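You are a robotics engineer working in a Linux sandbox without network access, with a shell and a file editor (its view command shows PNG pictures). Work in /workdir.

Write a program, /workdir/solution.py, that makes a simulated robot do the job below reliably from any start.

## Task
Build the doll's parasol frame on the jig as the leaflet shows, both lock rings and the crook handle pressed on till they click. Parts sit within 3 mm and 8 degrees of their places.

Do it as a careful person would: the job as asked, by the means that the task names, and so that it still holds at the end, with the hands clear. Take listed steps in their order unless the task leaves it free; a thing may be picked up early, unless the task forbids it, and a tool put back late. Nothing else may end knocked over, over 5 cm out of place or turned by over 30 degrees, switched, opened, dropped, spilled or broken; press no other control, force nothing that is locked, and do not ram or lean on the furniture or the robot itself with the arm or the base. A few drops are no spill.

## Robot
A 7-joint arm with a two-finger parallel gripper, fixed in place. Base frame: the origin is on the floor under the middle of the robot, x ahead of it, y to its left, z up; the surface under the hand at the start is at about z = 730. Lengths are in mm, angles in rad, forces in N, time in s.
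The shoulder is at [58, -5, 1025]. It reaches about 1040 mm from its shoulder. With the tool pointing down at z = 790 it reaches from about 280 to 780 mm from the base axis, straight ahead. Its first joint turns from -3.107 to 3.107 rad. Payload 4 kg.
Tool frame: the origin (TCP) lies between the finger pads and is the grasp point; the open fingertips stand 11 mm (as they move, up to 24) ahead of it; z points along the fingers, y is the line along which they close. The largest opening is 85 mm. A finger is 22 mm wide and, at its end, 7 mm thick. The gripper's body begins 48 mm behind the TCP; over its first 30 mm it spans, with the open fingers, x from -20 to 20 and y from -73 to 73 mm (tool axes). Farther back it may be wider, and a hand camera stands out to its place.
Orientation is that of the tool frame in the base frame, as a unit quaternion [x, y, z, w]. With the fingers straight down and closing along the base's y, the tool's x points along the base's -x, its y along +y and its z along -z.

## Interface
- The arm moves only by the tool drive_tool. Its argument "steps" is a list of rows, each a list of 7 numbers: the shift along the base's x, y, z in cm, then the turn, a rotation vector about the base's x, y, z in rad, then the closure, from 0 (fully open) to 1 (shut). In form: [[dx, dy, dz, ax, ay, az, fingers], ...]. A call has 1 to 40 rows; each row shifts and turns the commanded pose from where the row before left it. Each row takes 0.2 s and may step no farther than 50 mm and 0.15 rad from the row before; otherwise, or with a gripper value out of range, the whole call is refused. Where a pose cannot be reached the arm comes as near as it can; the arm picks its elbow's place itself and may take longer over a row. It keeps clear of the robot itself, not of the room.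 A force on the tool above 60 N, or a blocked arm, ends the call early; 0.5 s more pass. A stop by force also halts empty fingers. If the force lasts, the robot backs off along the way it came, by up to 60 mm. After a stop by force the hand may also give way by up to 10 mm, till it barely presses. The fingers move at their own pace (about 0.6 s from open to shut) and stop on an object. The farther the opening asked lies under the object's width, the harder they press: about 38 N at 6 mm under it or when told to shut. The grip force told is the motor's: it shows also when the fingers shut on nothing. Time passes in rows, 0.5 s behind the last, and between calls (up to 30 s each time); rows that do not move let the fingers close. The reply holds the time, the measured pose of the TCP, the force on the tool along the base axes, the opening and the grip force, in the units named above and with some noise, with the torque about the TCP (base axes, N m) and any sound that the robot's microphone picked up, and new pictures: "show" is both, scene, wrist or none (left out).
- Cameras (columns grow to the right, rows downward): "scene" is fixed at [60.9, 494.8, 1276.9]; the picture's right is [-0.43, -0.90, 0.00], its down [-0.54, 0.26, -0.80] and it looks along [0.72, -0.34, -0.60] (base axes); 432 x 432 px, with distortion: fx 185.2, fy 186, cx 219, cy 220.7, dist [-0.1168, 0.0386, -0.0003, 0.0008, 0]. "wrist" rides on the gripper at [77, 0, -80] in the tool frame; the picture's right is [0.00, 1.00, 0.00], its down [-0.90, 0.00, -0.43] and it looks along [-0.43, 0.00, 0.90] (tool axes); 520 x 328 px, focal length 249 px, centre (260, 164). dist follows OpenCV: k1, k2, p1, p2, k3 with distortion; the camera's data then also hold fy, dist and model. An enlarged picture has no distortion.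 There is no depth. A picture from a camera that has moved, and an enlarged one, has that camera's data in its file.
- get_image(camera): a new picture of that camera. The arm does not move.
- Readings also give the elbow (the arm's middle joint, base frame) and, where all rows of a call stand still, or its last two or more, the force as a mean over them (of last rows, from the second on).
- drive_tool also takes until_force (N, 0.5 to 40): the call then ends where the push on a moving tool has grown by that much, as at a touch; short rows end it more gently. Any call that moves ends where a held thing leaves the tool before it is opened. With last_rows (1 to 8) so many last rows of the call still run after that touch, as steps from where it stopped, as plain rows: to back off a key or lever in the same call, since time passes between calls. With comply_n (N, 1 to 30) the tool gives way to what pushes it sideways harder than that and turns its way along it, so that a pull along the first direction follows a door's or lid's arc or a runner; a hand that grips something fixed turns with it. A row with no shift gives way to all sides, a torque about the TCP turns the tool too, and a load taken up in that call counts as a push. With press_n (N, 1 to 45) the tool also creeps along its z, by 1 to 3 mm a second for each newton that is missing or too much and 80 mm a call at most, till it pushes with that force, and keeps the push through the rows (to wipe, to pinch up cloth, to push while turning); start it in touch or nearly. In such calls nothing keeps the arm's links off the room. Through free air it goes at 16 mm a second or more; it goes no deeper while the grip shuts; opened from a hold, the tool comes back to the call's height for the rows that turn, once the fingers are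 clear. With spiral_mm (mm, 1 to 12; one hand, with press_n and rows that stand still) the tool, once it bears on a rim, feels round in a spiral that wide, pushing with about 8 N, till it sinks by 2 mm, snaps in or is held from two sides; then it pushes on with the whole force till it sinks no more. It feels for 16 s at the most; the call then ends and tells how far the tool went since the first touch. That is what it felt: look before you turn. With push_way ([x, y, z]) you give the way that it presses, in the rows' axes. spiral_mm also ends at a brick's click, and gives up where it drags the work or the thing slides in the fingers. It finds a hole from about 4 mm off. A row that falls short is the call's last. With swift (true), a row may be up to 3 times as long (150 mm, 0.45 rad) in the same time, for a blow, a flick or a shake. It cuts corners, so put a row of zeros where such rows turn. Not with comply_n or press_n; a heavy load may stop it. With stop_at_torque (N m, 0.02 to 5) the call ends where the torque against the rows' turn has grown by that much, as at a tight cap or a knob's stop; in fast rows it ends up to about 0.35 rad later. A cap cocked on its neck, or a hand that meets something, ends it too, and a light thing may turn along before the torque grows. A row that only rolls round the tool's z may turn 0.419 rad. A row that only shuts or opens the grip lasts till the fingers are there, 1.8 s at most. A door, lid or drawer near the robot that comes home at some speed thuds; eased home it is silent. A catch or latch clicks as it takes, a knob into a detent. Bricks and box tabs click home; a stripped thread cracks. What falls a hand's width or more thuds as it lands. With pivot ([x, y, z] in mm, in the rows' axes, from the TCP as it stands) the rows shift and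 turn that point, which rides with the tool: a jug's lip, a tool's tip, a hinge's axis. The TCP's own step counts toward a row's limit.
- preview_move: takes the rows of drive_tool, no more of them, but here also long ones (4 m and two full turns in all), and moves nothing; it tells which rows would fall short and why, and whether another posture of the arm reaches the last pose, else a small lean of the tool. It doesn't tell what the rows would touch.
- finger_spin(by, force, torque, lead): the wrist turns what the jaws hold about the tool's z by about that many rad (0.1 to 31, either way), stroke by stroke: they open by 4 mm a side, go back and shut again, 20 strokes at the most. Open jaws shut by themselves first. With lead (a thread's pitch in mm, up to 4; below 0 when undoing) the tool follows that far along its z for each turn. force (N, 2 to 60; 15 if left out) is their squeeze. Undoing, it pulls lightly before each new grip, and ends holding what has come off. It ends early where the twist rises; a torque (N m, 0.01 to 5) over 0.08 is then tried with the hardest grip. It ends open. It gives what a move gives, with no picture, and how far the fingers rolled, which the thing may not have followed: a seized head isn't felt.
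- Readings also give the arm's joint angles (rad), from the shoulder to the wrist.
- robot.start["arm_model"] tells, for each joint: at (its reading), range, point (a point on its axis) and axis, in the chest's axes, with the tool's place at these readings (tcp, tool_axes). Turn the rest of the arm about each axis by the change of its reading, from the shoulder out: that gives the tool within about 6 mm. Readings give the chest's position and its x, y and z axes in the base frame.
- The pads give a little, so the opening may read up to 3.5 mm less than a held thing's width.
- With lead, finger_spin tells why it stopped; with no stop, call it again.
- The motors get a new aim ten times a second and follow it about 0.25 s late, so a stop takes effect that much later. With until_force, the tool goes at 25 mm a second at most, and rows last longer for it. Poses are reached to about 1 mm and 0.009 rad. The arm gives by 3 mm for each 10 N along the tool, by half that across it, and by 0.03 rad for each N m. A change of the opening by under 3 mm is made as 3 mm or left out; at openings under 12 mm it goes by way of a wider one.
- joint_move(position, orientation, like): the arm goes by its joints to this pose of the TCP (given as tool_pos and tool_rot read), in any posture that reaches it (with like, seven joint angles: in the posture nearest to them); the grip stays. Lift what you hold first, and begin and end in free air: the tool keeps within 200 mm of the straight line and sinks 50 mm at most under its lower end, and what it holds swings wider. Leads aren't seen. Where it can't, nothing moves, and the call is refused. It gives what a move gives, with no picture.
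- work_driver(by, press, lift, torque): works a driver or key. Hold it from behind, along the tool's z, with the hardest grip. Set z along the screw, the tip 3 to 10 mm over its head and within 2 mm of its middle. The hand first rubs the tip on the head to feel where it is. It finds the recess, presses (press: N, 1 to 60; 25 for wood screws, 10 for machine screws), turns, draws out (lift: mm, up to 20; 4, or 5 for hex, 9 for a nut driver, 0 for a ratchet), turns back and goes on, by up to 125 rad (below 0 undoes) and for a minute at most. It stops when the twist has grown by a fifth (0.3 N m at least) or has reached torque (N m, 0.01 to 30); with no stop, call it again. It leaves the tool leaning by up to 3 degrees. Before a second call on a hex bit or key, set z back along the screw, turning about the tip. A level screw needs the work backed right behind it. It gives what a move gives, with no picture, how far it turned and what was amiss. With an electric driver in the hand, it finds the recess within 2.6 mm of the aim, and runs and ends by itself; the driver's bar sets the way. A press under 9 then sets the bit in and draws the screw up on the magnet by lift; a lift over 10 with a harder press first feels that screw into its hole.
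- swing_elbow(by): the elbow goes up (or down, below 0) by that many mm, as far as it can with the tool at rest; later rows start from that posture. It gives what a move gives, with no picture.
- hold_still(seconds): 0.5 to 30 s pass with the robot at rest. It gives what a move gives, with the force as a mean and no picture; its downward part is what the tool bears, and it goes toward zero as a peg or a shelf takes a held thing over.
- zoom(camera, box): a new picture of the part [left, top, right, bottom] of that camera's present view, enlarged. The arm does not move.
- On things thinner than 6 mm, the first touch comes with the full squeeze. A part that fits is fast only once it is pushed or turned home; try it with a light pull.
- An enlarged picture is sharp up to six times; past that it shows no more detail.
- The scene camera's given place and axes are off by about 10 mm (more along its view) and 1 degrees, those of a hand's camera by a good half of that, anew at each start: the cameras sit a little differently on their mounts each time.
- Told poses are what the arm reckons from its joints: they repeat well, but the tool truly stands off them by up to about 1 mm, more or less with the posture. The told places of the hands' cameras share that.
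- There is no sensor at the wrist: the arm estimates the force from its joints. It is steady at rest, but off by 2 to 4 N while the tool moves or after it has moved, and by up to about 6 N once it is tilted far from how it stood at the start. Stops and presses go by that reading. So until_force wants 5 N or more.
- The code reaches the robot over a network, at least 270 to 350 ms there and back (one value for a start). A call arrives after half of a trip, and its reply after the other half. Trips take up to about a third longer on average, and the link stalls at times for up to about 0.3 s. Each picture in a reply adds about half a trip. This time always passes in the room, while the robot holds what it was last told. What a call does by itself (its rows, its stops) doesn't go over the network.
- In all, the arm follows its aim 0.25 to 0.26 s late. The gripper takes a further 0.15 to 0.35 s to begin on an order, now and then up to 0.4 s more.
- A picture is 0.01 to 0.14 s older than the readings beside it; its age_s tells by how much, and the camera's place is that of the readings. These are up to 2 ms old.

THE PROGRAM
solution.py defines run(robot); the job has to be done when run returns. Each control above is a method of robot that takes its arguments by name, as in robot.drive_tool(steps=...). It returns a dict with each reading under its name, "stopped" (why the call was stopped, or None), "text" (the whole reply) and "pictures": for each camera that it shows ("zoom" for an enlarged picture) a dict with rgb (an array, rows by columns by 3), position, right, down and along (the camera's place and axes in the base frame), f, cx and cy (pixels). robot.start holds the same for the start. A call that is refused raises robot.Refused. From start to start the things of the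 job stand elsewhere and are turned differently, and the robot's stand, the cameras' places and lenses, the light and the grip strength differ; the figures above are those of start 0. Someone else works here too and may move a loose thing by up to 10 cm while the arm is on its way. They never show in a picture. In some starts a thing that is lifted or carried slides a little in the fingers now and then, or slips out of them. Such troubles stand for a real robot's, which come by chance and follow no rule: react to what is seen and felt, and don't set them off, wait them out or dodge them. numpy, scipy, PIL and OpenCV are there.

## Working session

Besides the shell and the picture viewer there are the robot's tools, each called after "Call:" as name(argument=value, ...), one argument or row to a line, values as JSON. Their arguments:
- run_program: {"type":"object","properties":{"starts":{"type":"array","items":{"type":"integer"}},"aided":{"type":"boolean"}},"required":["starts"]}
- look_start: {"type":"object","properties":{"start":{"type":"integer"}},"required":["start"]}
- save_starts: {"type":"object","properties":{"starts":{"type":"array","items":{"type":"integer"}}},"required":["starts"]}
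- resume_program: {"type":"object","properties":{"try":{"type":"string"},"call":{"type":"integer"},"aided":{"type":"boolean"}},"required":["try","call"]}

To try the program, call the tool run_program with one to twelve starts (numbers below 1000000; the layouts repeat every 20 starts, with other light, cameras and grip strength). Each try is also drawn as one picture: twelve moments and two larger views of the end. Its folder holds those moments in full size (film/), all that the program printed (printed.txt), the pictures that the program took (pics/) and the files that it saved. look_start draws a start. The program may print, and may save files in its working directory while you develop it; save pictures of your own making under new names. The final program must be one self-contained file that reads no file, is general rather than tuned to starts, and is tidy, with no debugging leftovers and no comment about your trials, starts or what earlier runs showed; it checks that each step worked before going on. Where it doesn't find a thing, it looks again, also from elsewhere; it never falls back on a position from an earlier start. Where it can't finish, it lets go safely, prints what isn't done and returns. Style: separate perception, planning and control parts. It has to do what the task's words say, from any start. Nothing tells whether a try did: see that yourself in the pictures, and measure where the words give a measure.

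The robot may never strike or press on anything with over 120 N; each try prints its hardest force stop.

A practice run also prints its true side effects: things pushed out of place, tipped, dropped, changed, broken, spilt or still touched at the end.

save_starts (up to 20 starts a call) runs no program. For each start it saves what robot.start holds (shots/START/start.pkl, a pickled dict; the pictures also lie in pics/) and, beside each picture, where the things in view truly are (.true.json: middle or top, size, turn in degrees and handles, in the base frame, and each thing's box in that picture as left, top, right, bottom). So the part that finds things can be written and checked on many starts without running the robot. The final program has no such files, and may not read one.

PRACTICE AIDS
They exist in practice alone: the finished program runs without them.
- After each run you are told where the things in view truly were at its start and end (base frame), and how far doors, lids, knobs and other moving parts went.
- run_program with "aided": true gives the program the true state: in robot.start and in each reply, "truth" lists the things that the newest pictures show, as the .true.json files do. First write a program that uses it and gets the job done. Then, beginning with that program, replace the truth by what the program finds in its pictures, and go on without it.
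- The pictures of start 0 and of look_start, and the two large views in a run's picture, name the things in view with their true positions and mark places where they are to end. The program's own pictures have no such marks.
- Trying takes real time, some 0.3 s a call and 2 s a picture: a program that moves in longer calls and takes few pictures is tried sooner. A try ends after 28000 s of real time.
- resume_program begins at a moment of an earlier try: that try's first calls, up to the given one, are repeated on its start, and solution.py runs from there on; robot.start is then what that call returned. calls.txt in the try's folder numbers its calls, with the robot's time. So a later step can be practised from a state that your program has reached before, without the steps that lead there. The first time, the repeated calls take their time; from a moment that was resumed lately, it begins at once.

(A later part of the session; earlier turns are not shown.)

Call:
run_program(
  starts=[101,102,104,105,106,108,109,111,113,114,115,117],
  aided=true,
)

```text
start 101: the program ran to its end; ended at 876 s after 367 calls; force stops 0; side effects: none; picture: runs/032_start101/film.png
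truly, at the start (base frame, mm): short black notch middle [504.0, 154.0, 754.0], turned -61.0 degrees; yellow stop sleeve middle [603.0, 286.0, 753.0], turned -48.0 degrees; tall green runner middle [685.0, 149.0, 752.0], turned -98.0 degrees; gold tip cup middle [799.0, 213.0, 736.0], turned -89.0 degrees; long bamboo rib middle [148.0, 751.0, 760.0], turned 45.0 degrees; red stretcher middle [50.0, 652.0, 755.0], turned 45.0 degrees; long bamboo rib middle [172.0, 727.0, 760.0], turned 45.0 degrees; red stretcher middle [74.0, 628.0, 755.0], turned 45.0 degrees; long bamboo rib middle [196.0, 703.0, 760.0], turned 45.0 degrees; red stretcher middle [99.0, 605.0, 755.0], turned 45.0 degrees; long bamboo rib middle [220.0, 680.0, 760.0], turned 45.0 degrees; red stretcher middle [123.0, 581.0, 755.0], turned 45.0 degrees; long bamboo rib middle [244.0, 656.0, 760.0], turned 45.0 degrees; red stretcher middle [147.0, 557.0, 755.0], turned 45.0 degrees; long bamboo rib middle [269.0, 632.0, 760.0], turned 45.0 degrees; red stretcher middle [171.0, 533.0, 755.0], turned 45.0 degrees
truly, at the end (base frame, mm): short black notch middle [411.0, 440.0, 776.0], turned -45.0 degrees; tall green runner middle [412.0, 440.0, 832.0], turned -45.0 degrees; gold tip cup middle [412.0, 440.0, 896.0], turned -67.0 degrees; red collar middle [412.0, 440.0, 908.0], turned -47.0 degrees; long bamboo rib middle [389.0, 354.0, 778.0], turned -105.0 degrees; red stretcher middle [399.0, 391.0, 801.0], turned -104.0 degrees; long bamboo rib middle [326.0, 417.0, 778.0], turned -165.0 degrees; red stretcher middle [363.0, 427.0, 801.0], turned -165.0 degrees; long bamboo rib middle [349.0, 503.0, 778.0], turned 135.0 degrees; red stretcher middle [376.0, 476.0, 801.0], turned 136.0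 degrees; long bamboo rib middle [435.0, 525.0, 778.0], turned 75.0 degrees; red stretcher middle [425.0, 488.0, 801.0], turned 76.0 degrees; long bamboo rib middle [497.0, 463.0, 778.0], turned 15.0 degrees; red stretcher middle [460.0, 453.0, 801.0], turned 15.0 degrees; white lock ring middle [411.0, 440.0, 783.0], turned -45.0 degrees; white lock ring middle [412.0, 440.0, 829.0], turned -15.0 degrees
The frame is built.

start 102: the program ran to its end; ended at 1142 s after 461 calls; force stops 0; side effects: none; picture: runs/032_start102/film.png
truly, at the start (base frame, mm): short black notch middle [369.0, -107.0, 748.0], turned 100.0 degrees; yellow stop sleeve middle [573.0, -79.0, 753.0], turned -86.0 degrees; tall green runner middle [434.0, -202.0, 764.0], turned -154.0 degrees; gold tip cup middle [737.0, -212.0, 736.0], turned 20.0 degrees; red collar middle [643.0, -74.0, 751.0], turned -86.0 degrees; long bamboo rib middle [625.0, 576.0, 760.0], turned -1.0 degrees; long bamboo rib middle [625.0, 542.0, 760.0], turned -1.0 degrees; red stretcher middle [486.0, 543.0, 755.0], turned -1.0 degrees; long bamboo rib middle [625.0, 508.0, 760.0], turned -1.0 degrees; red stretcher middle [486.0, 509.0, 755.0], turned -1.0 degrees; long bamboo rib middle [624.0, 474.0, 760.0], turned -1.0 degrees; red stretcher middle [486.0, 475.0, 755.0], turned -1.0 degrees; long bamboo rib middle [624.0, 440.0, 760.0], turned -1.0 degrees; red stretcher middle [485.0, 441.0, 755.0], turned -1.0 degrees; long bamboo rib middle [624.0, 406.0, 760.0], turned -1.0 degrees; red stretcher middle [485.0, 407.0, 755.0], turned -1.0 degrees
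truly, at the end (base frame, mm): short black notch middle [552.0, 170.0, 776.0], turned 30.0 degrees; tall green runner middle [552.0, 170.0, 832.0], turned -150.0 degrees; gold tip cup middle [552.0, 170.0, 896.0], turned 37.0 degrees; red collar middle [552.0, 170.0, 908.0], turned -75.0 degrees; long bamboo rib middle [475.0, 125.0, 778.0], turned -150.0 degrees; red stretcher middle [508.0, 145.0, 801.0], turned -150.0 degrees; long bamboo rib middle [476.0, 214.0, 778.0], turned 150.0 degrees; red stretcher middle [508.0, 196.0, 801.0], turned 150.0 degrees; long bamboo rib middle [552.0, 259.0, 778.0], turned 90.0 degrees; red stretcher middle [552.0, 221.0, 801.0], turned 90.0 degrees; long bamboo rib middle [629.0, 214.0, 778.0], turned 30.0 degrees; red stretcher middle [596.0, 196.0, 801.0], turned 30.0 degrees; long bamboo rib middle [630.0, 126.0, 778.0], turned -30.0 degrees; red stretcher middle [596.0, 145.0, 801.0], turned -30.0 degrees; long bamboo rib middle [551.0, 81.0, 778.0], turned -90.0 degrees; white lock ring middle [552.0, 170.0, 783.0], turned -62.0 degrees
stopped in row 9: the held thing left the tool; the commande
stopped in row 6: the held thing left the tool; the commande
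stopped in row 7: the held thing left the tool; the commande
stopped in row 4: the held thing left the tool; the commande
The frame is built.

start 104: the program ran to its end; ended at 788 s after 346 calls; force stops 0; side effects: none; picture: runs/032_start104/film.png
truly, at the start (base frame, mm): short black notch middle [379.0, 105.0, 751.0], turned -1.0 degrees; yellow stop sleeve middle [499.0, 254.0, 753.0], turned -45.0 degrees; tall green runner middle [453.0, 26.0, 759.0], turned 12.0 degrees; gold tip cup middle [576.0, 49.0, 736.0], turned 81.0 degrees; red collar middle [548.0, 303.0, 751.0], turned -45.0 degrees; long bamboo rib middle [46.0, 734.0, 760.0], turned 56.0 degrees; long bamboo rib middle [75.0, 715.0, 760.0], turned 56.0 degrees; long bamboo rib middle [103.0, 696.0, 760.0], turned 56.0 degrees; long bamboo rib middle [131.0, 677.0, 760.0], turned 56.0 degrees; long bamboo rib middle [159.0, 658.0, 760.0], turned 56.0 degrees; long bamboo rib middle [187.0, 639.0, 760.0], turned 56.0 degrees; white lock ring middle [449.0, 204.0, 752.0], turned -45.0 degrees; white lock ring middle [508.0, 145.0, 752.0], turned -45.0 degrees; crook handle middle [613.0, 238.0, 774.0], turned -45.0 degrees; hub board middle [503.0, 199.0, 743.0], turned -45.0 degrees; blue frame jig middle [305.0, 404.0, 830.0], turned -45.0 degrees
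truly, at the end (base frame, mm): short black notch middle [305.0, 404.0, 776.0], turned 75.0 degrees; tall green runner middle [305.0, 403.0, 832.0], turned 75.0 degrees; gold tip cup middle [305.0, 403.0, 896.0], turned -173.0 degrees; red collar middle [305.0, 403.0, 908.0], turned -17.0 degrees; long bamboo rib middle [282.0, 317.0, 778.0], turned -106.0 degrees; red stretcher middle [292.0, 355.0, 801.0], turned -105.0 degrees; long bamboo rib middle [219.0, 380.0, 778.0], turned -165.0 degrees; red stretcher middle [256.0, 390.0, 801.0], turned -165.0 degrees; long bamboo rib middle [242.0, 466.0, 778.0], turned 135.0 degrees; red stretcher middle [269.0, 439.0, 801.0], turned 135.0 degrees; long bamboo rib middle [328.0, 489.0, 778.0], turned 75.0 degrees; red stretcher middle [318.0, 452.0, 801.0], turned 75.0 degrees; long bamboo rib middle [391.0, 427.0, 778.0], turned 15.0 degrees; red stretcher middle [354.0, 416.0, 801.0], turned 16.0 degrees; long bamboo rib middle [368.0, 341.0, 778.0], turned -45.0 degrees; white lock ring middle [305.0, 404.0, 783.0], turned 15.0 degrees
The frame is built.

start 105: the program ran to its end; ended at 806 s after 345 calls; force stops 0; side effects: none; picture: runs/032_start105/film.png
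truly, at the start (base frame, mm): short black notch middle [457.0, -82.0, 754.0], turned -89.0 degrees; yellow stop sleeve middle [597.0, -80.0, 753.0], turned -89.0 degrees; tall green runner middle [394.0, -216.0, 752.0], turned 57.0 degrees; gold tip cup middle [624.0, -271.0, 736.0], turned 33.0 degrees; red collar middle [667.0, -79.0, 751.0], turned -89.0 degrees; long bamboo rib middle [573.0, 589.0, 760.0], turned 13.0 degrees; red stretcher middle [438.0, 557.0, 755.0], turned 13.0 degrees; long bamboo rib middle [581.0, 556.0, 760.0], turned 13.0 degrees; red stretcher middle [445.0, 524.0, 755.0], turned 13.0 degrees; long bamboo rib middle [588.0, 523.0, 760.0], turned 13.0 degrees; red stretcher middle [453.0, 491.0, 755.0], turned 13.0 degrees; long bamboo rib middle [596.0, 490.0, 760.0], turned 13.0 degrees; red stretcher middle [461.0, 458.0, 755.0], turned 13.0 degrees; long bamboo rib middle [604.0, 456.0, 760.0], turned 13.0 degrees; red stretcher middle [468.0, 425.0, 755.0], turned 13.0 degrees; long bamboo rib middle [611.0, 423.0, 760.0], turned 13.0 degrees
truly, at the end (base frame, mm): short black notch middle [552.0, 170.0, 776.0], turned -90.0 degrees; tall green runner middle [552.0, 170.0, 832.0], turned 90.0 degrees; gold tip cup middle [552.0, 170.0, 896.0], turned 100.0 degrees; red collar middle [552.0, 170.0, 908.0], turned -60.0 degrees; long bamboo rib middle [476.0, 127.0, 778.0], turned -150.0 degrees; red stretcher middle [508.0, 145.0, 801.0], turned -150.0 degrees; long bamboo rib middle [476.0, 214.0, 778.0], turned 150.0 degrees; red stretcher middle [508.0, 195.0, 801.0], turned 150.0 degrees; long bamboo rib middle [552.0, 258.0, 778.0], turned 90.0 degrees; red stretcher middle [552.0, 221.0, 801.0], turned 90.0 degrees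; long bamboo rib middle [629.0, 215.0, 778.0], turned 30.0 degrees; red stretcher middle [596.0, 195.0, 801.0], turned 30.0 degrees; long bamboo rib middle [630.0, 126.0, 778.0], turned -30.0 degrees; red stretcher middle [596.0, 145.0, 801.0], turned -30.0 degrees; long bamboo rib middle [553.0, 81.0, 778.0], turned -90.0 degrees; white lock ring middle [552.0, 170.0, 783.0], turned -90.0 degrees
The frame is built.

start 106: the program ran to its end; ended at 1025 s after 430 calls; force stops 0; side effects: none; picture: runs/032_start106/film.png
truly, at the start (base frame, mm): short black notch middle [767.0, -220.0, 748.0], turned 69.0 degrees; yellow stop sleeve middle [632.0, -123.0, 753.0], turned -90.0 degrees; tall green runner middle [429.0, -195.0, 758.0], turned -100.0 degrees; gold tip cup middle [483.0, -308.0, 736.0], turned -116.0 degrees; long bamboo rib middle [661.0, 525.0, 760.0], turned -12.0 degrees; red stretcher middle [525.0, 553.0, 755.0], turned -12.0 degrees; long bamboo rib middle [654.0, 492.0, 760.0], turned -12.0 degrees; red stretcher middle [518.0, 520.0, 755.0], turned -12.0 degrees; long bamboo rib middle [647.0, 458.0, 760.0], turned -12.0 degrees; red stretcher middle [511.0, 487.0, 755.0], turned -12.0 degrees; long bamboo rib middle [640.0, 425.0, 760.0], turned -12.0 degrees; red stretcher middle [504.0, 453.0, 755.0], turned -12.0 degrees; long bamboo rib middle [633.0, 392.0, 760.0], turned -12.0 degrees; red stretcher middle [497.0, 420.0, 755.0], turned -12.0 degrees; long bamboo rib middle [626.0, 358.0, 760.0], turned -12.0 degrees; red stretcher middle [490.0, 387.0, 755.0], turned -12.0 degrees
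truly, at the end (base frame, mm): short black notch middle [603.0, 118.0, 776.0], turned 150.0 degrees; tall green runner middle [602.0, 118.0, 832.0], turned 150.0 degrees; gold tip cup middle [602.0, 118.0, 896.0], turned -82.0 degrees; red collar middle [602.0, 118.0, 908.0], turned -85.0 degrees; long bamboo rib middle [525.0, 74.0, 778.0], turned -150.0 degrees; red stretcher middle [558.0, 93.0, 801.0], turned -150.0 degrees; long bamboo rib middle [525.0, 163.0, 778.0], turned 150.0 degrees; red stretcher middle [559.0, 144.0, 801.0], turned 150.0 degrees; long bamboo rib middle [603.0, 207.0, 778.0], turned 90.0 degrees; red stretcher middle [602.0, 168.0, 801.0], turned 91.0 degrees; long bamboo rib middle [679.0, 163.0, 778.0], turned 30.0 degrees; red stretcher middle [646.0, 143.0, 801.0], turned 31.0 degrees; long bamboo rib middle [680.0, 73.0, 778.0], turned -30.0 degrees; red stretcher middle [646.0, 93.0, 801.0], turned -30.0 degrees; long bamboo rib middle [603.0, 30.0, 778.0], turned -90.0 degrees; red stretcher middle [602.0, 68.0, 801.0], turned -89.0 degrees
the crook handle had no good place to rest
The frame is built.

start 108: the program ran to its end; ended at 260 s after 91 calls; force stops 0; side effects: frame runner on the floor; frame jig was pushed out of place; picture: runs/032_start108/film.png
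truly, at the start (base frame, mm): short black notch middle [391.0, -94.0, 749.0], turned 14.0 degrees; yellow stop sleeve middle [589.0, -75.0, 753.0], turned -89.0 degrees; tall green runner middle [395.0, -172.0, 759.0], turned -174.0 degrees; gold tip cup middle [467.0, -249.0, 736.0], turned -139.0 degrees; red collar middle [659.0, -74.0, 751.0], turned -89.0 degrees; long bamboo rib middle [585.0, 566.0, 760.0], turned 4.0 degrees; red stretcher middle [447.0, 558.0, 755.0], turned 4.0 degrees; long bamboo rib middle [587.0, 533.0, 760.0], turned 4.0 degrees; red stretcher middle [449.0, 524.0, 755.0], turned 4.0 degrees; long bamboo rib middle [589.0, 499.0, 760.0], turned 4.0 degrees; red stretcher middle [451.0, 490.0, 755.0], turned 4.0 degrees; long bamboo rib middle [592.0, 465.0, 760.0], turned 4.0 degrees; red stretcher middle [453.0, 456.0, 755.0], turned 4.0 degrees; long bamboo rib middle [594.0, 431.0, 760.0], turned 4.0 degrees; red stretcher middle [455.0, 422.0, 755.0], turned 4.0 degrees; long bamboo rib middle [596.0, 397.0, 760.0], turned 4.0 degrees
truly, at the end (base frame, mm): short black notch middle [427.0, -274.0, 790.0], turned -55.0 degrees; yellow stop sleeve middle [589.0, -75.0, 753.0], turned -89.0 degrees; long bamboo rib middle [585.0, 566.0, 760.0], turned 4.0 degrees; red stretcher middle [447.0, 558.0, 755.0], turned 4.0 degrees; long bamboo rib middle [587.0, 533.0, 760.0], turned 4.0 degrees; red stretcher middle [449.0, 524.0, 755.0], turned 4.0 degrees; long bamboo rib middle [589.0, 499.0, 760.0], turned 4.0 degrees; red stretcher middle [451.0, 490.0, 755.0], turned 4.0 degrees; long bamboo rib middle [592.0, 465.0, 760.0], turned 4.0 degrees; red stretcher middle [453.0, 456.0, 755.0], turned 4.0 degrees; long bamboo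 rib middle [594.0, 431.0, 760.0], turned 4.0 degrees; red stretcher middle [455.0, 422.0, 755.0], turned 4.0 degrees; long bamboo rib middle [596.0, 397.0, 760.0], turned 4.0 degrees; red stretcher middle [457.0, 388.0, 755.0], turned 4.0 degrees; white lock ring middle [519.0, -76.0, 752.0], turned -89.0 degrees; white lock ring middle [519.0, -159.0, 753.0], turned -91.0 degrees
the notch slipped out of the fingers
stopped in row 21: the held thing left the tool; the command
the jig isn't to be seen
the jig isn't to be seen
the jig isn't to be seen
the jig isn't to be seen
the jig isn't to be seen
the jig isn't to be seen
Stopped: the jig isn't to be seen
Not done: notch, rib, rib, rib, rib, rib, rib, lock ring, sl

start 109: the program ran to its end; ended at 894 s after 381 calls; force stops 0; side effects: none; picture: runs/032_start109/film.png
truly, at the start (base frame, mm): short black notch middle [442.0, -73.0, 754.0], turned -90.0 degrees; yellow stop sleeve middle [582.0, -73.0, 753.0], turned -90.0 degrees; tall green runner middle [442.0, -236.0, 752.0], turned 33.0 degrees; gold tip cup middle [373.0, -148.0, 736.0], turned 105.0 degrees; red collar middle [652.0, -73.0, 751.0], turned -90.0 degrees; long bamboo rib middle [598.0, 589.0, 760.0], turned 3.0 degrees; red stretcher middle [459.0, 583.0, 755.0], turned 3.0 degrees; long bamboo rib middle [600.0, 555.0, 760.0], turned 3.0 degrees; red stretcher middle [461.0, 549.0, 755.0], turned 3.0 degrees; long bamboo rib middle [601.0, 521.0, 760.0], turned 3.0 degrees; red stretcher middle [462.0, 515.0, 755.0], turned 3.0 degrees; long bamboo rib middle [603.0, 487.0, 760.0], turned 3.0 degrees; red stretcher middle [464.0, 481.0, 755.0], turned 3.0 degrees; long bamboo rib middle [604.0, 453.0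, 760.0], turned 3.0 degrees; red stretcher middle [466.0, 447.0, 755.0], turned 3.0 degrees; long bamboo rib middle [606.0, 419.0, 760.0], turned 3.0 degrees
truly, at the end (base frame, mm): short black notch middle [552.0, 170.0, 776.0], turned -30.0 degrees; tall green runner middle [552.0, 170.0, 832.0], turned 90.0 degrees; gold tip cup middle [552.0, 170.0, 896.0], turned 175.0 degrees; red collar middle [552.0, 170.0, 908.0], turned -60.0 degrees; long bamboo rib middle [475.0, 126.0, 778.0], turned -150.0 degrees; red stretcher middle [508.0, 146.0, 801.0], turned -150.0 degrees; long bamboo rib middle [475.0, 214.0, 778.0], turned 150.0 degrees; red stretcher middle [508.0, 196.0, 801.0], turned 150.0 degrees; long bamboo rib middle [552.0, 258.0, 778.0], turned 90.0 degrees; red stretcher middle [552.0, 221.0, 801.0], turned 90.0 degrees; long bamboo rib middle [628.0, 214.0, 778.0], turned 30.0 degrees; red stretcher middle [596.0, 195.0, 801.0], turned 30.0 degrees; long bamboo rib middle [629.0, 126.0, 778.0], turned -30.0 degrees; red stretcher middle [596.0, 145.0, 801.0], turned -30.0 degrees; long bamboo rib middle [552.0, 82.0, 778.0], turned -90.0 degrees; white lock ring middle [552.0, 170.0, 783.0], turned -62.0 degrees
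stopped in row 6: the held thing left the tool; the commande
The frame is built.

start 111: the program ran to its end; ended at 910 s after 393 calls; force stops 0; side effects: none; picture: runs/032_start111/film.png
truly, at the start (base frame, mm): short black notch middle [454.0, 74.0, 742.0], turned -135.0 degrees; yellow stop sleeve middle [499.0, 325.0, 753.0], turned -45.0 degrees; tall green runner middle [575.0, 176.0, 752.0], turned -115.0 degrees; gold tip cup middle [598.0, 247.0, 748.0], turned -150.0 degrees; red collar middle [548.0, 374.0, 751.0], turned -45.0 degrees; long bamboo rib middle [74.0, 822.0, 760.0], turned 37.0 degrees; red stretcher middle [-37.0, 739.0, 755.0], turned 37.0 degrees; long bamboo rib middle [94.0, 795.0, 760.0], turned 37.0 degrees; red stretcher middle [-17.0, 712.0, 755.0], turned 37.0 degrees; long bamboo rib middle [114.0, 768.0, 760.0], turned 37.0 degrees; red stretcher middle [3.0, 684.0, 755.0], turned 37.0 degrees; long bamboo rib middle [135.0, 740.0, 760.0], turned 37.0 degrees; red stretcher middle [24.0, 657.0, 755.0], turned 37.0 degrees; long bamboo rib middle [155.0, 713.0, 760.0], turned 37.0 degrees; red stretcher middle [44.0, 630.0, 755.0], turned 37.0 degrees; long bamboo rib middle [175.0, 686.0, 760.0], turned 37.0 degrees
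truly, at the end (base frame, mm): tall green runner middle [306.0, 475.0, 832.0], turned -105.0 degrees; gold tip cup middle [306.0, 476.0, 896.0], turned -78.0 degrees; red collar middle [306.0, 475.0, 908.0], turned -30.0 degrees; long bamboo rib middle [282.0, 389.0, 778.0], turned -105.0 degrees; red stretcher middle [293.0, 425.0, 801.0], turned -106.0 degrees; long bamboo rib middle [219.0, 453.0, 778.0], turned -165.0 degrees; red stretcher middle [256.0, 462.0, 801.0], turned -165.0 degrees; long bamboo rib middle [243.0, 538.0, 778.0], turned 135.0 degrees; red stretcher middle [270.0, 512.0, 801.0], turned 135.0 degrees; long bamboo rib middle [328.0, 560.0, 778.0], turned 75.0 degrees; red stretcher middle [319.0, 525.0, 801.0], turned 75.0 degrees; long bamboo rib middle [392.0, 499.0, 778.0], turned 15.0 degrees; red stretcher middle [354.0, 488.0, 801.0], turned 15.0 degrees; long bamboo rib middle [368.0, 413.0, 778.0], turned -45.0 degrees; red stretcher middle [341.0, 440.0, 801.0], turned -45.0 degrees; white lock ring middle [305.0, 475.0, 783.0], turned -30.0 degrees
The frame is built.

start 113: the program ran to its end; ended at 1008 s after 412 calls; force stops 0; side effects: none; picture: runs/032_start113/film.png
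truly, at the start (base frame, mm): short black notch middle [442.0, -73.0, 754.0], turned -90.0 degrees; yellow stop sleeve middle [582.0, -73.0, 753.0], turned -90.0 degrees; tall green runner middle [555.0, -233.0, 752.0], turned -32.0 degrees; gold tip cup middle [675.0, -247.0, 736.0], turned -117.0 degrees; red collar middle [652.0, -73.0, 751.0], turned -90.0 degrees; long bamboo rib middle [587.0, 560.0, 760.0], turned -4.0 degrees; red stretcher middle [448.0, 570.0, 755.0], turned -4.0 degrees; long bamboo rib middle [584.0, 526.0, 760.0], turned -4.0 degrees; red stretcher middle [446.0, 536.0, 755.0], turned -4.0 degrees; long bamboo rib middle [582.0, 492.0, 760.0], turned -4.0 degrees; red stretcher middle [444.0, 503.0, 755.0], turned -4.0 degrees; long bamboo rib middle [579.0, 459.0, 760.0], turned -4.0 degrees; red stretcher middle [441.0, 469.0, 755.0], turned -4.0 degrees; long bamboo rib middle [577.0, 425.0, 760.0], turned -4.0 degrees; red stretcher middle [439.0, 435.0, 755.0], turned -4.0 degrees; long bamboo rib middle [574.0, 391.0, 760.0], turned -4.0 degrees
truly, at the end (base frame, mm): short black notch middle [556.0, 177.0, 776.0], turned -84.0 degrees; tall green runner middle [556.0, 177.0, 832.0], turned 35.0 degrees; gold tip cup middle [556.0, 177.0, 896.0], turned -58.0 degrees; red collar middle [556.0, 177.0, 908.0], turned -25.0 degrees; long bamboo rib middle [485.0, 126.0, 778.0], turned -145.0 degrees; red stretcher middle [515.0, 148.0, 801.0], turned -144.0 degrees; long bamboo rib middle [475.0, 213.0, 778.0], turned 156.0 degrees; red stretcher middle [510.0, 198.0, 801.0], turned 155.0 degrees; long bamboo rib middle [547.0, 266.0, 778.0], turned 96.0 degrees; red stretcher middle [551.0, 227.0, 801.0], turned 96.0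 degrees; long bamboo rib middle [628.0, 229.0, 778.0], turned 36.0 degrees; red stretcher middle [596.0, 207.0, 801.0], turned 36.0 degrees; long bamboo rib middle [637.0, 141.0, 778.0], turned -25.0 degrees; red stretcher middle [602.0, 157.0, 801.0], turned -24.0 degrees; long bamboo rib middle [564.0, 89.0, 778.0], turned -84.0 degrees; red stretcher middle [561.0, 127.0, 801.0], turned -84.0 degrees
stopped in row 16: the held thing left the tool; the command
stopped in row 8: the held thing left the tool; the commande
The frame is built.

start 114: the program ran to its end; ended at 1114 s after 456 calls; force stops 0; side effects: none; picture: runs/032_start114/film.png
truly, at the start (base frame, mm): short black notch middle [461.0, -241.0, 742.0], turned 30.0 degrees; yellow stop sleeve middle [532.0, -73.0, 753.0], turned -90.0 degrees; tall green runner middle [596.0, -242.0, 752.0], turned 163.0 degrees; gold tip cup middle [367.0, -176.0, 748.0], turned -142.0 degrees; red collar middle [602.0, -73.0, 751.0], turned -90.0 degrees; long bamboo rib middle [559.0, 596.0, 760.0], turned 9.0 degrees; red stretcher middle [422.0, 573.0, 755.0], turned 9.0 degrees; long bamboo rib middle [565.0, 563.0, 760.0], turned 9.0 degrees; red stretcher middle [428.0, 540.0, 755.0], turned 9.0 degrees; long bamboo rib middle [570.0, 529.0, 760.0], turned 9.0 degrees; red stretcher middle [433.0, 506.0, 755.0], turned 9.0 degrees; long bamboo rib middle [576.0, 495.0, 760.0], turned 9.0 degrees; red stretcher middle [439.0, 473.0, 755.0], turned 9.0 degrees; long bamboo rib middle [581.0, 462.0, 760.0], turned 9.0 degrees; red stretcher middle [445.0, 439.0, 755.0], turned 9.0 degrees; long bamboo rib middle [587.0, 428.0, 760.0], turned 9.0 degrees
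truly, at the end (base frame, mm): short black notch middle [499.0, 172.0, 776.0], turned 89.0 degrees; tall green runner middle [498.0, 172.0, 832.0], turned -152.0 degrees; gold tip cup middle [499.0, 172.0, 896.0], turned -59.0 degrees; red collar middle [499.0, 172.0, 908.0], turned -48.0 degrees; long bamboo rib middle [421.0, 131.0, 778.0], turned -152.0 degrees; red stretcher middle [454.0, 149.0, 801.0], turned -152.0 degrees; long bamboo rib middle [424.0, 217.0, 778.0], turned 149.0 degrees; long bamboo rib middle [501.0, 260.0, 778.0], turned 89.0 degrees; long bamboo rib middle [577.0, 214.0, 778.0], turned 28.0 degrees; long bamboo rib middle [575.0, 126.0, 778.0], turned -31.0 degrees; red stretcher middle [541.0, 146.0, 801.0], turned -31.0 degrees; long bamboo rib middle [496.0, 84.0, 778.0], turned -91.0 degrees; red stretcher middle [497.0, 122.0, 801.0], turned -91.0 degrees; white lock ring middle [499.0, 172.0, 783.0], turned -91.0 degrees; white lock ring middle [498.0, 172.0, 829.0], turned -76.0 degrees; crook handle middle [481.0, 168.0, 949.0], turned -170.0 degrees
stopped in row 6: the held thing left the tool; the commande
stopped in row 24: the held thing left the tool; the command
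The frame is built.

start 115: the program ran to its end; ended at 794 s after 346 calls; force stops 0; side effects: none; picture: runs/032_start115/film.png
truly, at the start (base frame, mm): short black notch middle [435.0, 190.0, 754.0], turned -45.0 degrees; yellow stop sleeve middle [534.0, 289.0, 753.0], turned -45.0 degrees; tall green runner middle [726.0, 250.0, 752.0], turned 38.0 degrees; gold tip cup middle [573.0, 72.0, 736.0], turned 130.0 degrees; red collar middle [583.0, 339.0, 751.0], turned -45.0 degrees; long bamboo rib middle [90.0, 775.0, 760.0], turned 40.0 degrees; long bamboo rib middle [112.0, 749.0, 760.0], turned 40.0 degrees; long bamboo rib middle [134.0, 723.0, 760.0], turned 40.0 degrees; long bamboo rib middle [155.0, 696.0, 760.0], turned 40.0 degrees; long bamboo rib middle [177.0, 670.0, 760.0], turned 40.0 degrees; long bamboo rib middle [199.0, 644.0, 760.0], turned 40.0 degrees; white lock ring middle [484.0, 240.0, 752.0], turned -45.0 degrees; white lock ring middle [544.0, 180.0, 752.0], turned -45.0 degrees; crook handle middle [648.0, 274.0, 774.0], turned -45.0 degrees; hub board middle [539.0, 235.0, 743.0], turned -45.0 degrees; blue frame jig middle [341.0, 440.0, 830.0], turned -45.0 degrees
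truly, at the end (base frame, mm): tall green runner middle [341.0, 440.0, 832.0], turned 16.0 degrees; gold tip cup middle [341.0, 440.0, 896.0], turned -138.0 degrees; red collar middle [341.0, 440.0, 908.0], turned -29.0 degrees; long bamboo rib middle [318.0, 354.0, 778.0], turned -105.0 degrees; red stretcher middle [328.0, 391.0, 801.0], turned -105.0 degrees; long bamboo rib middle [255.0, 417.0, 778.0], turned -165.0 degrees; red stretcher middle [292.0, 426.0, 801.0], turned -165.0 degrees; long bamboo rib middle [279.0, 502.0, 778.0], turned 135.0 degrees; red stretcher middle [306.0, 476.0, 801.0], turned 135.0 degrees; long bamboo rib middle [364.0, 525.0, 778.0], turned 75.0 degrees; red stretcher middle [355.0, 489.0, 801.0], turned 75.0 degrees; long bamboo rib middle [427.0, 463.0, 778.0], turned 15.0 degrees; red stretcher middle [390.0, 453.0, 801.0], turned 15.0 degrees; long bamboo rib middle [404.0, 377.0, 778.0], turned -45.0 degrees; white lock ring middle [341.0, 440.0, 783.0], turned -30.0 degrees; white lock ring middle [341.0, 440.0, 829.0], turned -15.0 degrees
The frame is built.

start 117: the program ran to its end; ended at 912 s after 371 calls; force stops 0; side effects: none; picture: runs/032_start117/film.png
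truly, at the start (base frame, mm): short black notch middle [609.0, 128.0, 742.0], turned -138.0 degrees; yellow stop sleeve middle [534.0, 289.0, 753.0], turned -45.0 degrees; tall green runner middle [494.0, 57.0, 759.0], turned 112.0 degrees; gold tip cup middle [593.0, 271.0, 748.0], turned 122.0 degrees; red collar middle [583.0, 339.0, 751.0], turned -45.0 degrees; long bamboo rib middle [89.0, 760.0, 760.0], turned 35.0 degrees; red stretcher middle [-24.0, 680.0, 755.0], turned 35.0 degrees; long bamboo rib middle [108.0, 733.0, 760.0], turned 35.0 degrees; red stretcher middle [-5.0, 652.0, 755.0], turned 35.0 degrees; long bamboo rib middle [128.0, 705.0, 760.0], turned 35.0 degrees; red stretcher middle [15.0, 625.0, 755.0], turned 35.0 degrees; long bamboo rib middle [148.0, 677.0, 760.0], turned 35.0 degrees; red stretcher middle [35.0, 597.0, 755.0], turned 35.0 degrees; long bamboo rib middle [167.0, 649.0, 760.0], turned 35.0 degrees; red stretcher middle [54.0, 569.0, 755.0], turned 35.0 degrees; long bamboo rib middle [187.0, 622.0, 760.0], turned 35.0 degrees
truly, at the end (base frame, mm): short black notch middle [341.0, 440.0, 776.0], turned -105.0 degrees; tall green runner middle [341.0, 440.0, 832.0], turned 135.0 degrees; gold tip cup middle [341.0, 440.0, 896.0], turned 177.0 degrees; red collar middle [341.0, 440.0, 908.0], turned 1.0 degrees; long bamboo rib middle [318.0, 355.0, 778.0], turned -105.0 degrees; red stretcher middle [329.0, 391.0, 801.0], turned -105.0 degrees; long bamboo rib middle [256.0, 417.0, 778.0], turned -165.0 degrees; red stretcher middle [292.0, 427.0, 801.0], turned -165.0 degrees; long bamboo rib middle [278.0, 503.0, 778.0], turned 135.0 degrees; red stretcher middle [305.0, 476.0, 801.0], turned 135.0 degrees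; long bamboo rib middle [363.0, 525.0, 778.0], turned 75.0 degrees; red stretcher middle [354.0, 489.0, 801.0], turned 75.0 degrees; long bamboo rib middle [427.0, 463.0, 778.0], turned 15.0 degrees; red stretcher middle [390.0, 453.0, 801.0], turned 15.0 degrees; long bamboo rib middle [403.0, 377.0, 778.0], turned -45.0 degrees; red stretcher middle [378.0, 404.0, 801.0], turned -46.0 degrees
stopped in row 8: the held thing left the tool; the commande
The frame is built.
```

```bash
cd /workdir; python3 dev/chk.py 032 2>&1 | cut -c1-220; sed -n 1,200p runs/032_start108/log.txt | grep -n -v "^  pic\|review" | sed -n '30,110p' | cut -c1-220
```

```text
032_start101 17/20 stretcher 1.5mm 2deg snaps 3 876.3 The frame is built. 
032_start102 18/20 rib 1.5mm 1deg snaps 3 1142.3 The frame is built. {'slip': 4}
032_start104 18/20 rib 1.7mm 1deg snaps 3 788.1 The frame is built. 
032_start105 19/20 rib 1.5mm 1deg snaps 3 806.2 The frame is built. 
032_start106 20/20 stretcher 3.6mm 3deg snaps 3 1024.5 The frame is built. {'the crook handle had no good place to rest': 1}
032_start108 5/20 runner 810.0mm 0deg snaps 0 259.9 Not done: notch, rib {'the notch slipped out of the fingers': 1, 'slip': 1, "the jig isn't to be seen": 6, "Stopped: the jig isn't to be seen": 1}
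032_start109 17/20 stretcher 1.5mm 1deg snaps 3 894.2 The frame is built. {'slip': 1}
032_start111 16/20 rib 2.1mm 0deg snaps 3 909.8 The frame is built. 
032_start113 17/20 stretcher 12.4mm 4deg snaps 3 1007.9 The frame is built. {'slip': 2}
032_start114 20/20 handle 35.0mm 1deg snaps 3 1113.9 The frame is built. {'slip': 2}
032_start115 20/20 stretcher 0.8mm 1deg snaps 3 794.1 The frame is built. 
032_start117 17/20 stretcher 1.2mm 1deg snaps 3 912.1 The frame is built. {'slip': 1}
46:>> identify runner [[400.0, -175.0, 748.0]]
47:  #33 84.4s drive_tool16 up5  pos [ 384.3 -176.   864.6] F [ 1.4  1.7 -0.2] w 85.1  
49:  #35 89.5s drive_tool14 up1  pos [ 399.2 -172.7  866. ] F [ 0.4  1.3 -0.1] w 85.1  
51:fit8 locate runner FOUND mid [ 395.49 -170.98  759.57] up [ 0.36 -0.03  0.93] cpu 1.8 | 1.17/0.85/0 1.17/0.85/0* 1.17/0.85/0 1.17/0.85/0 1.16/0.84/0 0.58/0.30/13
52:  #37 97.9s drive_tool25 up11  pos [ 395.2 -177.   877.1] F [ 0.8  0.8 -0.6] w 85.1  
54:fit9 polish runner FOUND mid [ 395.46 -170.98  759.57] up [ 0.36 -0.03  0.93] moved 0 cpu 2.1 | 1.15/0.83 rival 0.71/10 0.71/10
55:>> identify tip cup [[470.0, -250.0, 734.0]]
56:  #39 106.2s drive_tool14 up-2  pos [ 444.7 -251.6  825.8] F [-0.3  2.5 -0.2] w 85.1  
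58:  #41 110.7s drive_tool14 up3  pos [ 469.6 -260.1  828.5] F [-0.7  0.9  0.1] w 85.1  
60:fit10 locate tip cup FOUND mid [ 467.17 -248.97  736.64] up [-0.    0.01  1.  ] cpu 1.6 | 1.05/0.77/0* 1.05/0.77/0 1.05/0.76/0 1.04/0.76/0 1.04/0.76/0 1.04/0.76/0
61:  #43 120.2s drive_tool31 up3  pos [ 471.6 -243.3  831.7] F [ 0.3  1.9 -1.2] w 85.1  
63:fit11 polish tip cup FOUND mid [ 467.15 -249.    736.55] up [-0.  0.  1.] moved 0 cpu 1.5 | 1.08/0.79 rival 0.72/33
64:>> advance ========== 0 notch
65:>> take notch at [392. -94. 749.] up [0.2  0.22 0.96] w 50.1 at [ 8.  0. 24.] z [-0.69 -0.   -0.72] cost 2.6 waycost 0.3
66:  #45 126.1s swing_elbow {'by': 300} pos [ 471.9 -243.2  831.5] F [-0.6  1.6 -2.4] w 85.1  out of reach, approached as far as the arm can: row 1
67:  #46 131.5s drive_tool21 up-1  pos [395.  -89.4 800.1] F [1.7 0.4 2.5] w 61.9  
69:fit12 take notch True d [-0.25  0.22 -0.16 -0.   -0.03 -0.11] | 1.07
70:  #48 133.4s drive_tool2 up-0  pos [394.9 -89.7 800. ] F [1.7 0.4 2.6] w 61.9  
71:  #49 136.0s drive_tool9 up-5 {'until_force': 8.0} pos [394.9 -92.8 762.7] F [0.9 1.4 3.2] w 61.9  
72:  #50 137.9s drive_tool1 up0  pos [395.  -92.8 762.8] F [1.  1.5 3.3] w 50.7  
73:  #51 139.9s drive_tool6 up38  pos [395.3 -92.7 801.1] F [ 1.1  1.8 -0.9] w 50.7  
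74:  #52 146.6s drive_tool24 up161  pos [553.  179.6 961.4] F [-1.4 -1.8 -0.2] w 50.7  
76:  best follow_in_hand notch 0.79 d [ 0.07  0.27 -0.27  0.96 -0.15 -0.22] | 0.79 0.79 0.79 0.79 0.79
77:fit13 sight notch 0.79 d [ 0.07  0.26 -0.27  0.96 -0.15 -0.21] jig 0.59 d [-0.21 -0.68 -0.2   0.    0.    0.  ]
78:    in hand off grip [ 0.07  0.26 -0.27  0.96 -0.15 -0.21]
79:  #54 149.2s drive_tool2 up0  pos [551.9 177.9 961.8] F [-0.2 -1.1 -0.7] w 50.7  
80:  #55 156.5s drive_tool40 up-5 {'until_force': 8.0} pos [552.6 177.2 822.9] F [ 0.5 -0.4  1.7] w 30.0 stopped in row 34: the held thing left the tool 
81:>> forget notch [ 3. -0. 14.]
82:!! lower: the notch slipped out of the fingers
83:PRINT Setback: the notch slipped out of the fingers
84:>> recover 
85:  #56 159.1s drive_tool5 up30  pos [552.8 176.9 853.4] F [  0.4   0.  -16.5] w 10.4  
86:>> let_go 
87:  #57 162.5s drive_tool13 up110  pos [553.2 177.6 962.8] F [ -0.8  -0.5 -16.8] w 10.4  
88:  #58 167.9s drive_tool22 up-2  pos [ 457.6 -340.3  854.3] F [0.9 0.5 0.1] w 0.0 stopped in row 21: the held thing left the tool heard: thud
89:!! let_go: the arm stopped on its way: stopped in row 21: the held thing left the tool; the commanded pose is now the measured one
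90:PRINT Setback: the arm stopped on its way: stopped in row 21: the held thing left the tool; the commanded pose is now the measured one
91:>> recover 
92:  #59 170.5s drive_tool5 up30  pos [ 456.9 -340.   882. ] F [-0.1  1.6  0.4] w 0.0  
93:>> track_jig 
94:  #60 174.2s drive_tool13 up52  pos [564.8 125.  934.1] F [ 0.4  1.3 -0.1] w 0.0  
96:  #62 183.6s drive_tool37 up35  pos [511.8 195.4 934. ] F [-1.3 -0.6 -0.6] w 0.0  
98:fit14 track_jig jig 0.01 d [-4.48  2.91  0.    0.    0.    2.35]
99:fit15 track_jig jig 0.17 d [-5.31 -1.18  0.    0.    0.    0.73]
100:!! track_jig: the jig isn't to be seen
101:PRINT Setback: the jig isn't to be seen
102:>> recover 
103:  #64 186.3s drive_tool5 up30  pos [511.9 195.3 964.5] F [-0.6  0.  -3.4] w 0.0  
104:>> track_jig 
105:  #65 189.1s drive_tool8 up-2  pos [540.  217.1 935.5] F [-0.7  0.3 -0.1] w 0.0  
107:  #67 196.5s drive_tool29 up34  pos [576.8 128.9 935.4] F [0.6 2.5 1.7] w 0.0  
109:fit16 track_jig jig 0.01 d [1.17 1.79 0.   0.   0.   0.92]
110:fit17 track_jig jig 0.21 d [11.14  1.34  0.    0.    0.    2.97]
111:!! track_jig: the jig isn't to be seen
112:PRINT Setback: the jig isn't to be seen
113:>> recover 
114:  #69 199.2s drive_tool5 up30  pos [576.7 129.  966. ] F [ 0.1  2.1 -2.3] w 0.0  
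115:>> track_jig 
116:  #70 202.2s drive_tool10 up-1  pos [528.3 128.8 936. ] F [ 1.   1.1 -2.2] w 0.0  
118:  #72 212.1s drive_tool40 up34  pos [510.5 196.2 970.6] F [-0.7  0.3 -2.8] w 0.0  
119:  #73 213.5s drive_tool3 up-8  pos [510.7 196.4 936.2] F [-0.1 -0.2 -1.5] w 0.0  
121:fit18 track_jig jig 0.01 d [-0.99  3.35  0.    0.    0.    2.69]
122:fit19 track_jig jig 0.24 d [ 8.44 11.91  0.    0.    0.    3.28]
123:!! track_jig: the jig isn't to be seen
124:PRINT Setback: the jig isn't to be seen
125:>> recover 
126:  #75 216.3s drive_tool5 up30  pos [510.7 196.1 966.8] F [-0.6 -0.1 -4.9] w 0.0  
127:>> track_jig 
128:  #76 219.4s drive_tool10 up-1  pos [552.2 219.6 936.1] F [-1.4 -0.6  0.5] w 0.0  
130:  #78 227.0s drive_tool28 up34  pos [577.  129.4 935.6] F [0.1 2.  2.6] w 0.0  
132:fit20 track_jig jig 0.01 d [-1.19 -1.61  0.    0.    0.    0.01]
133:fit21 track_jig jig 0.17 d [12.11 -1.67  0.    0.    0.    0.11]
134:!! track_jig: the jig isn't to be seen
135:PRINT Setback: the jig isn't to be seen
136:>> recover 
137:  #80 229.6s drive_tool5 up30  pos [576.8 129.2 965.9] F [ 0.5  1.8 -1.8] w 0.0  
138:>> track_jig 
139:  #81 232.7s drive_tool10 up-1  pos [528.8 128.5 936.7] F [-0.3  1.4 -1.8] w 0.0  
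141:  #83 242.3s drive_tool40 up34  pos [510.9 195.8 970.3] F [-0.7 -0.9 -2.5] w 0.0  
142:  #84 244.5s drive_tool3 up-8  pos [511.1 195.4 936.7] F [-0.4 -0.5 -2.2] w 0.0  
144:fit22 track_jig jig 0.01 d [-3.53  1.07  0.    0.    0.    0.06]
```

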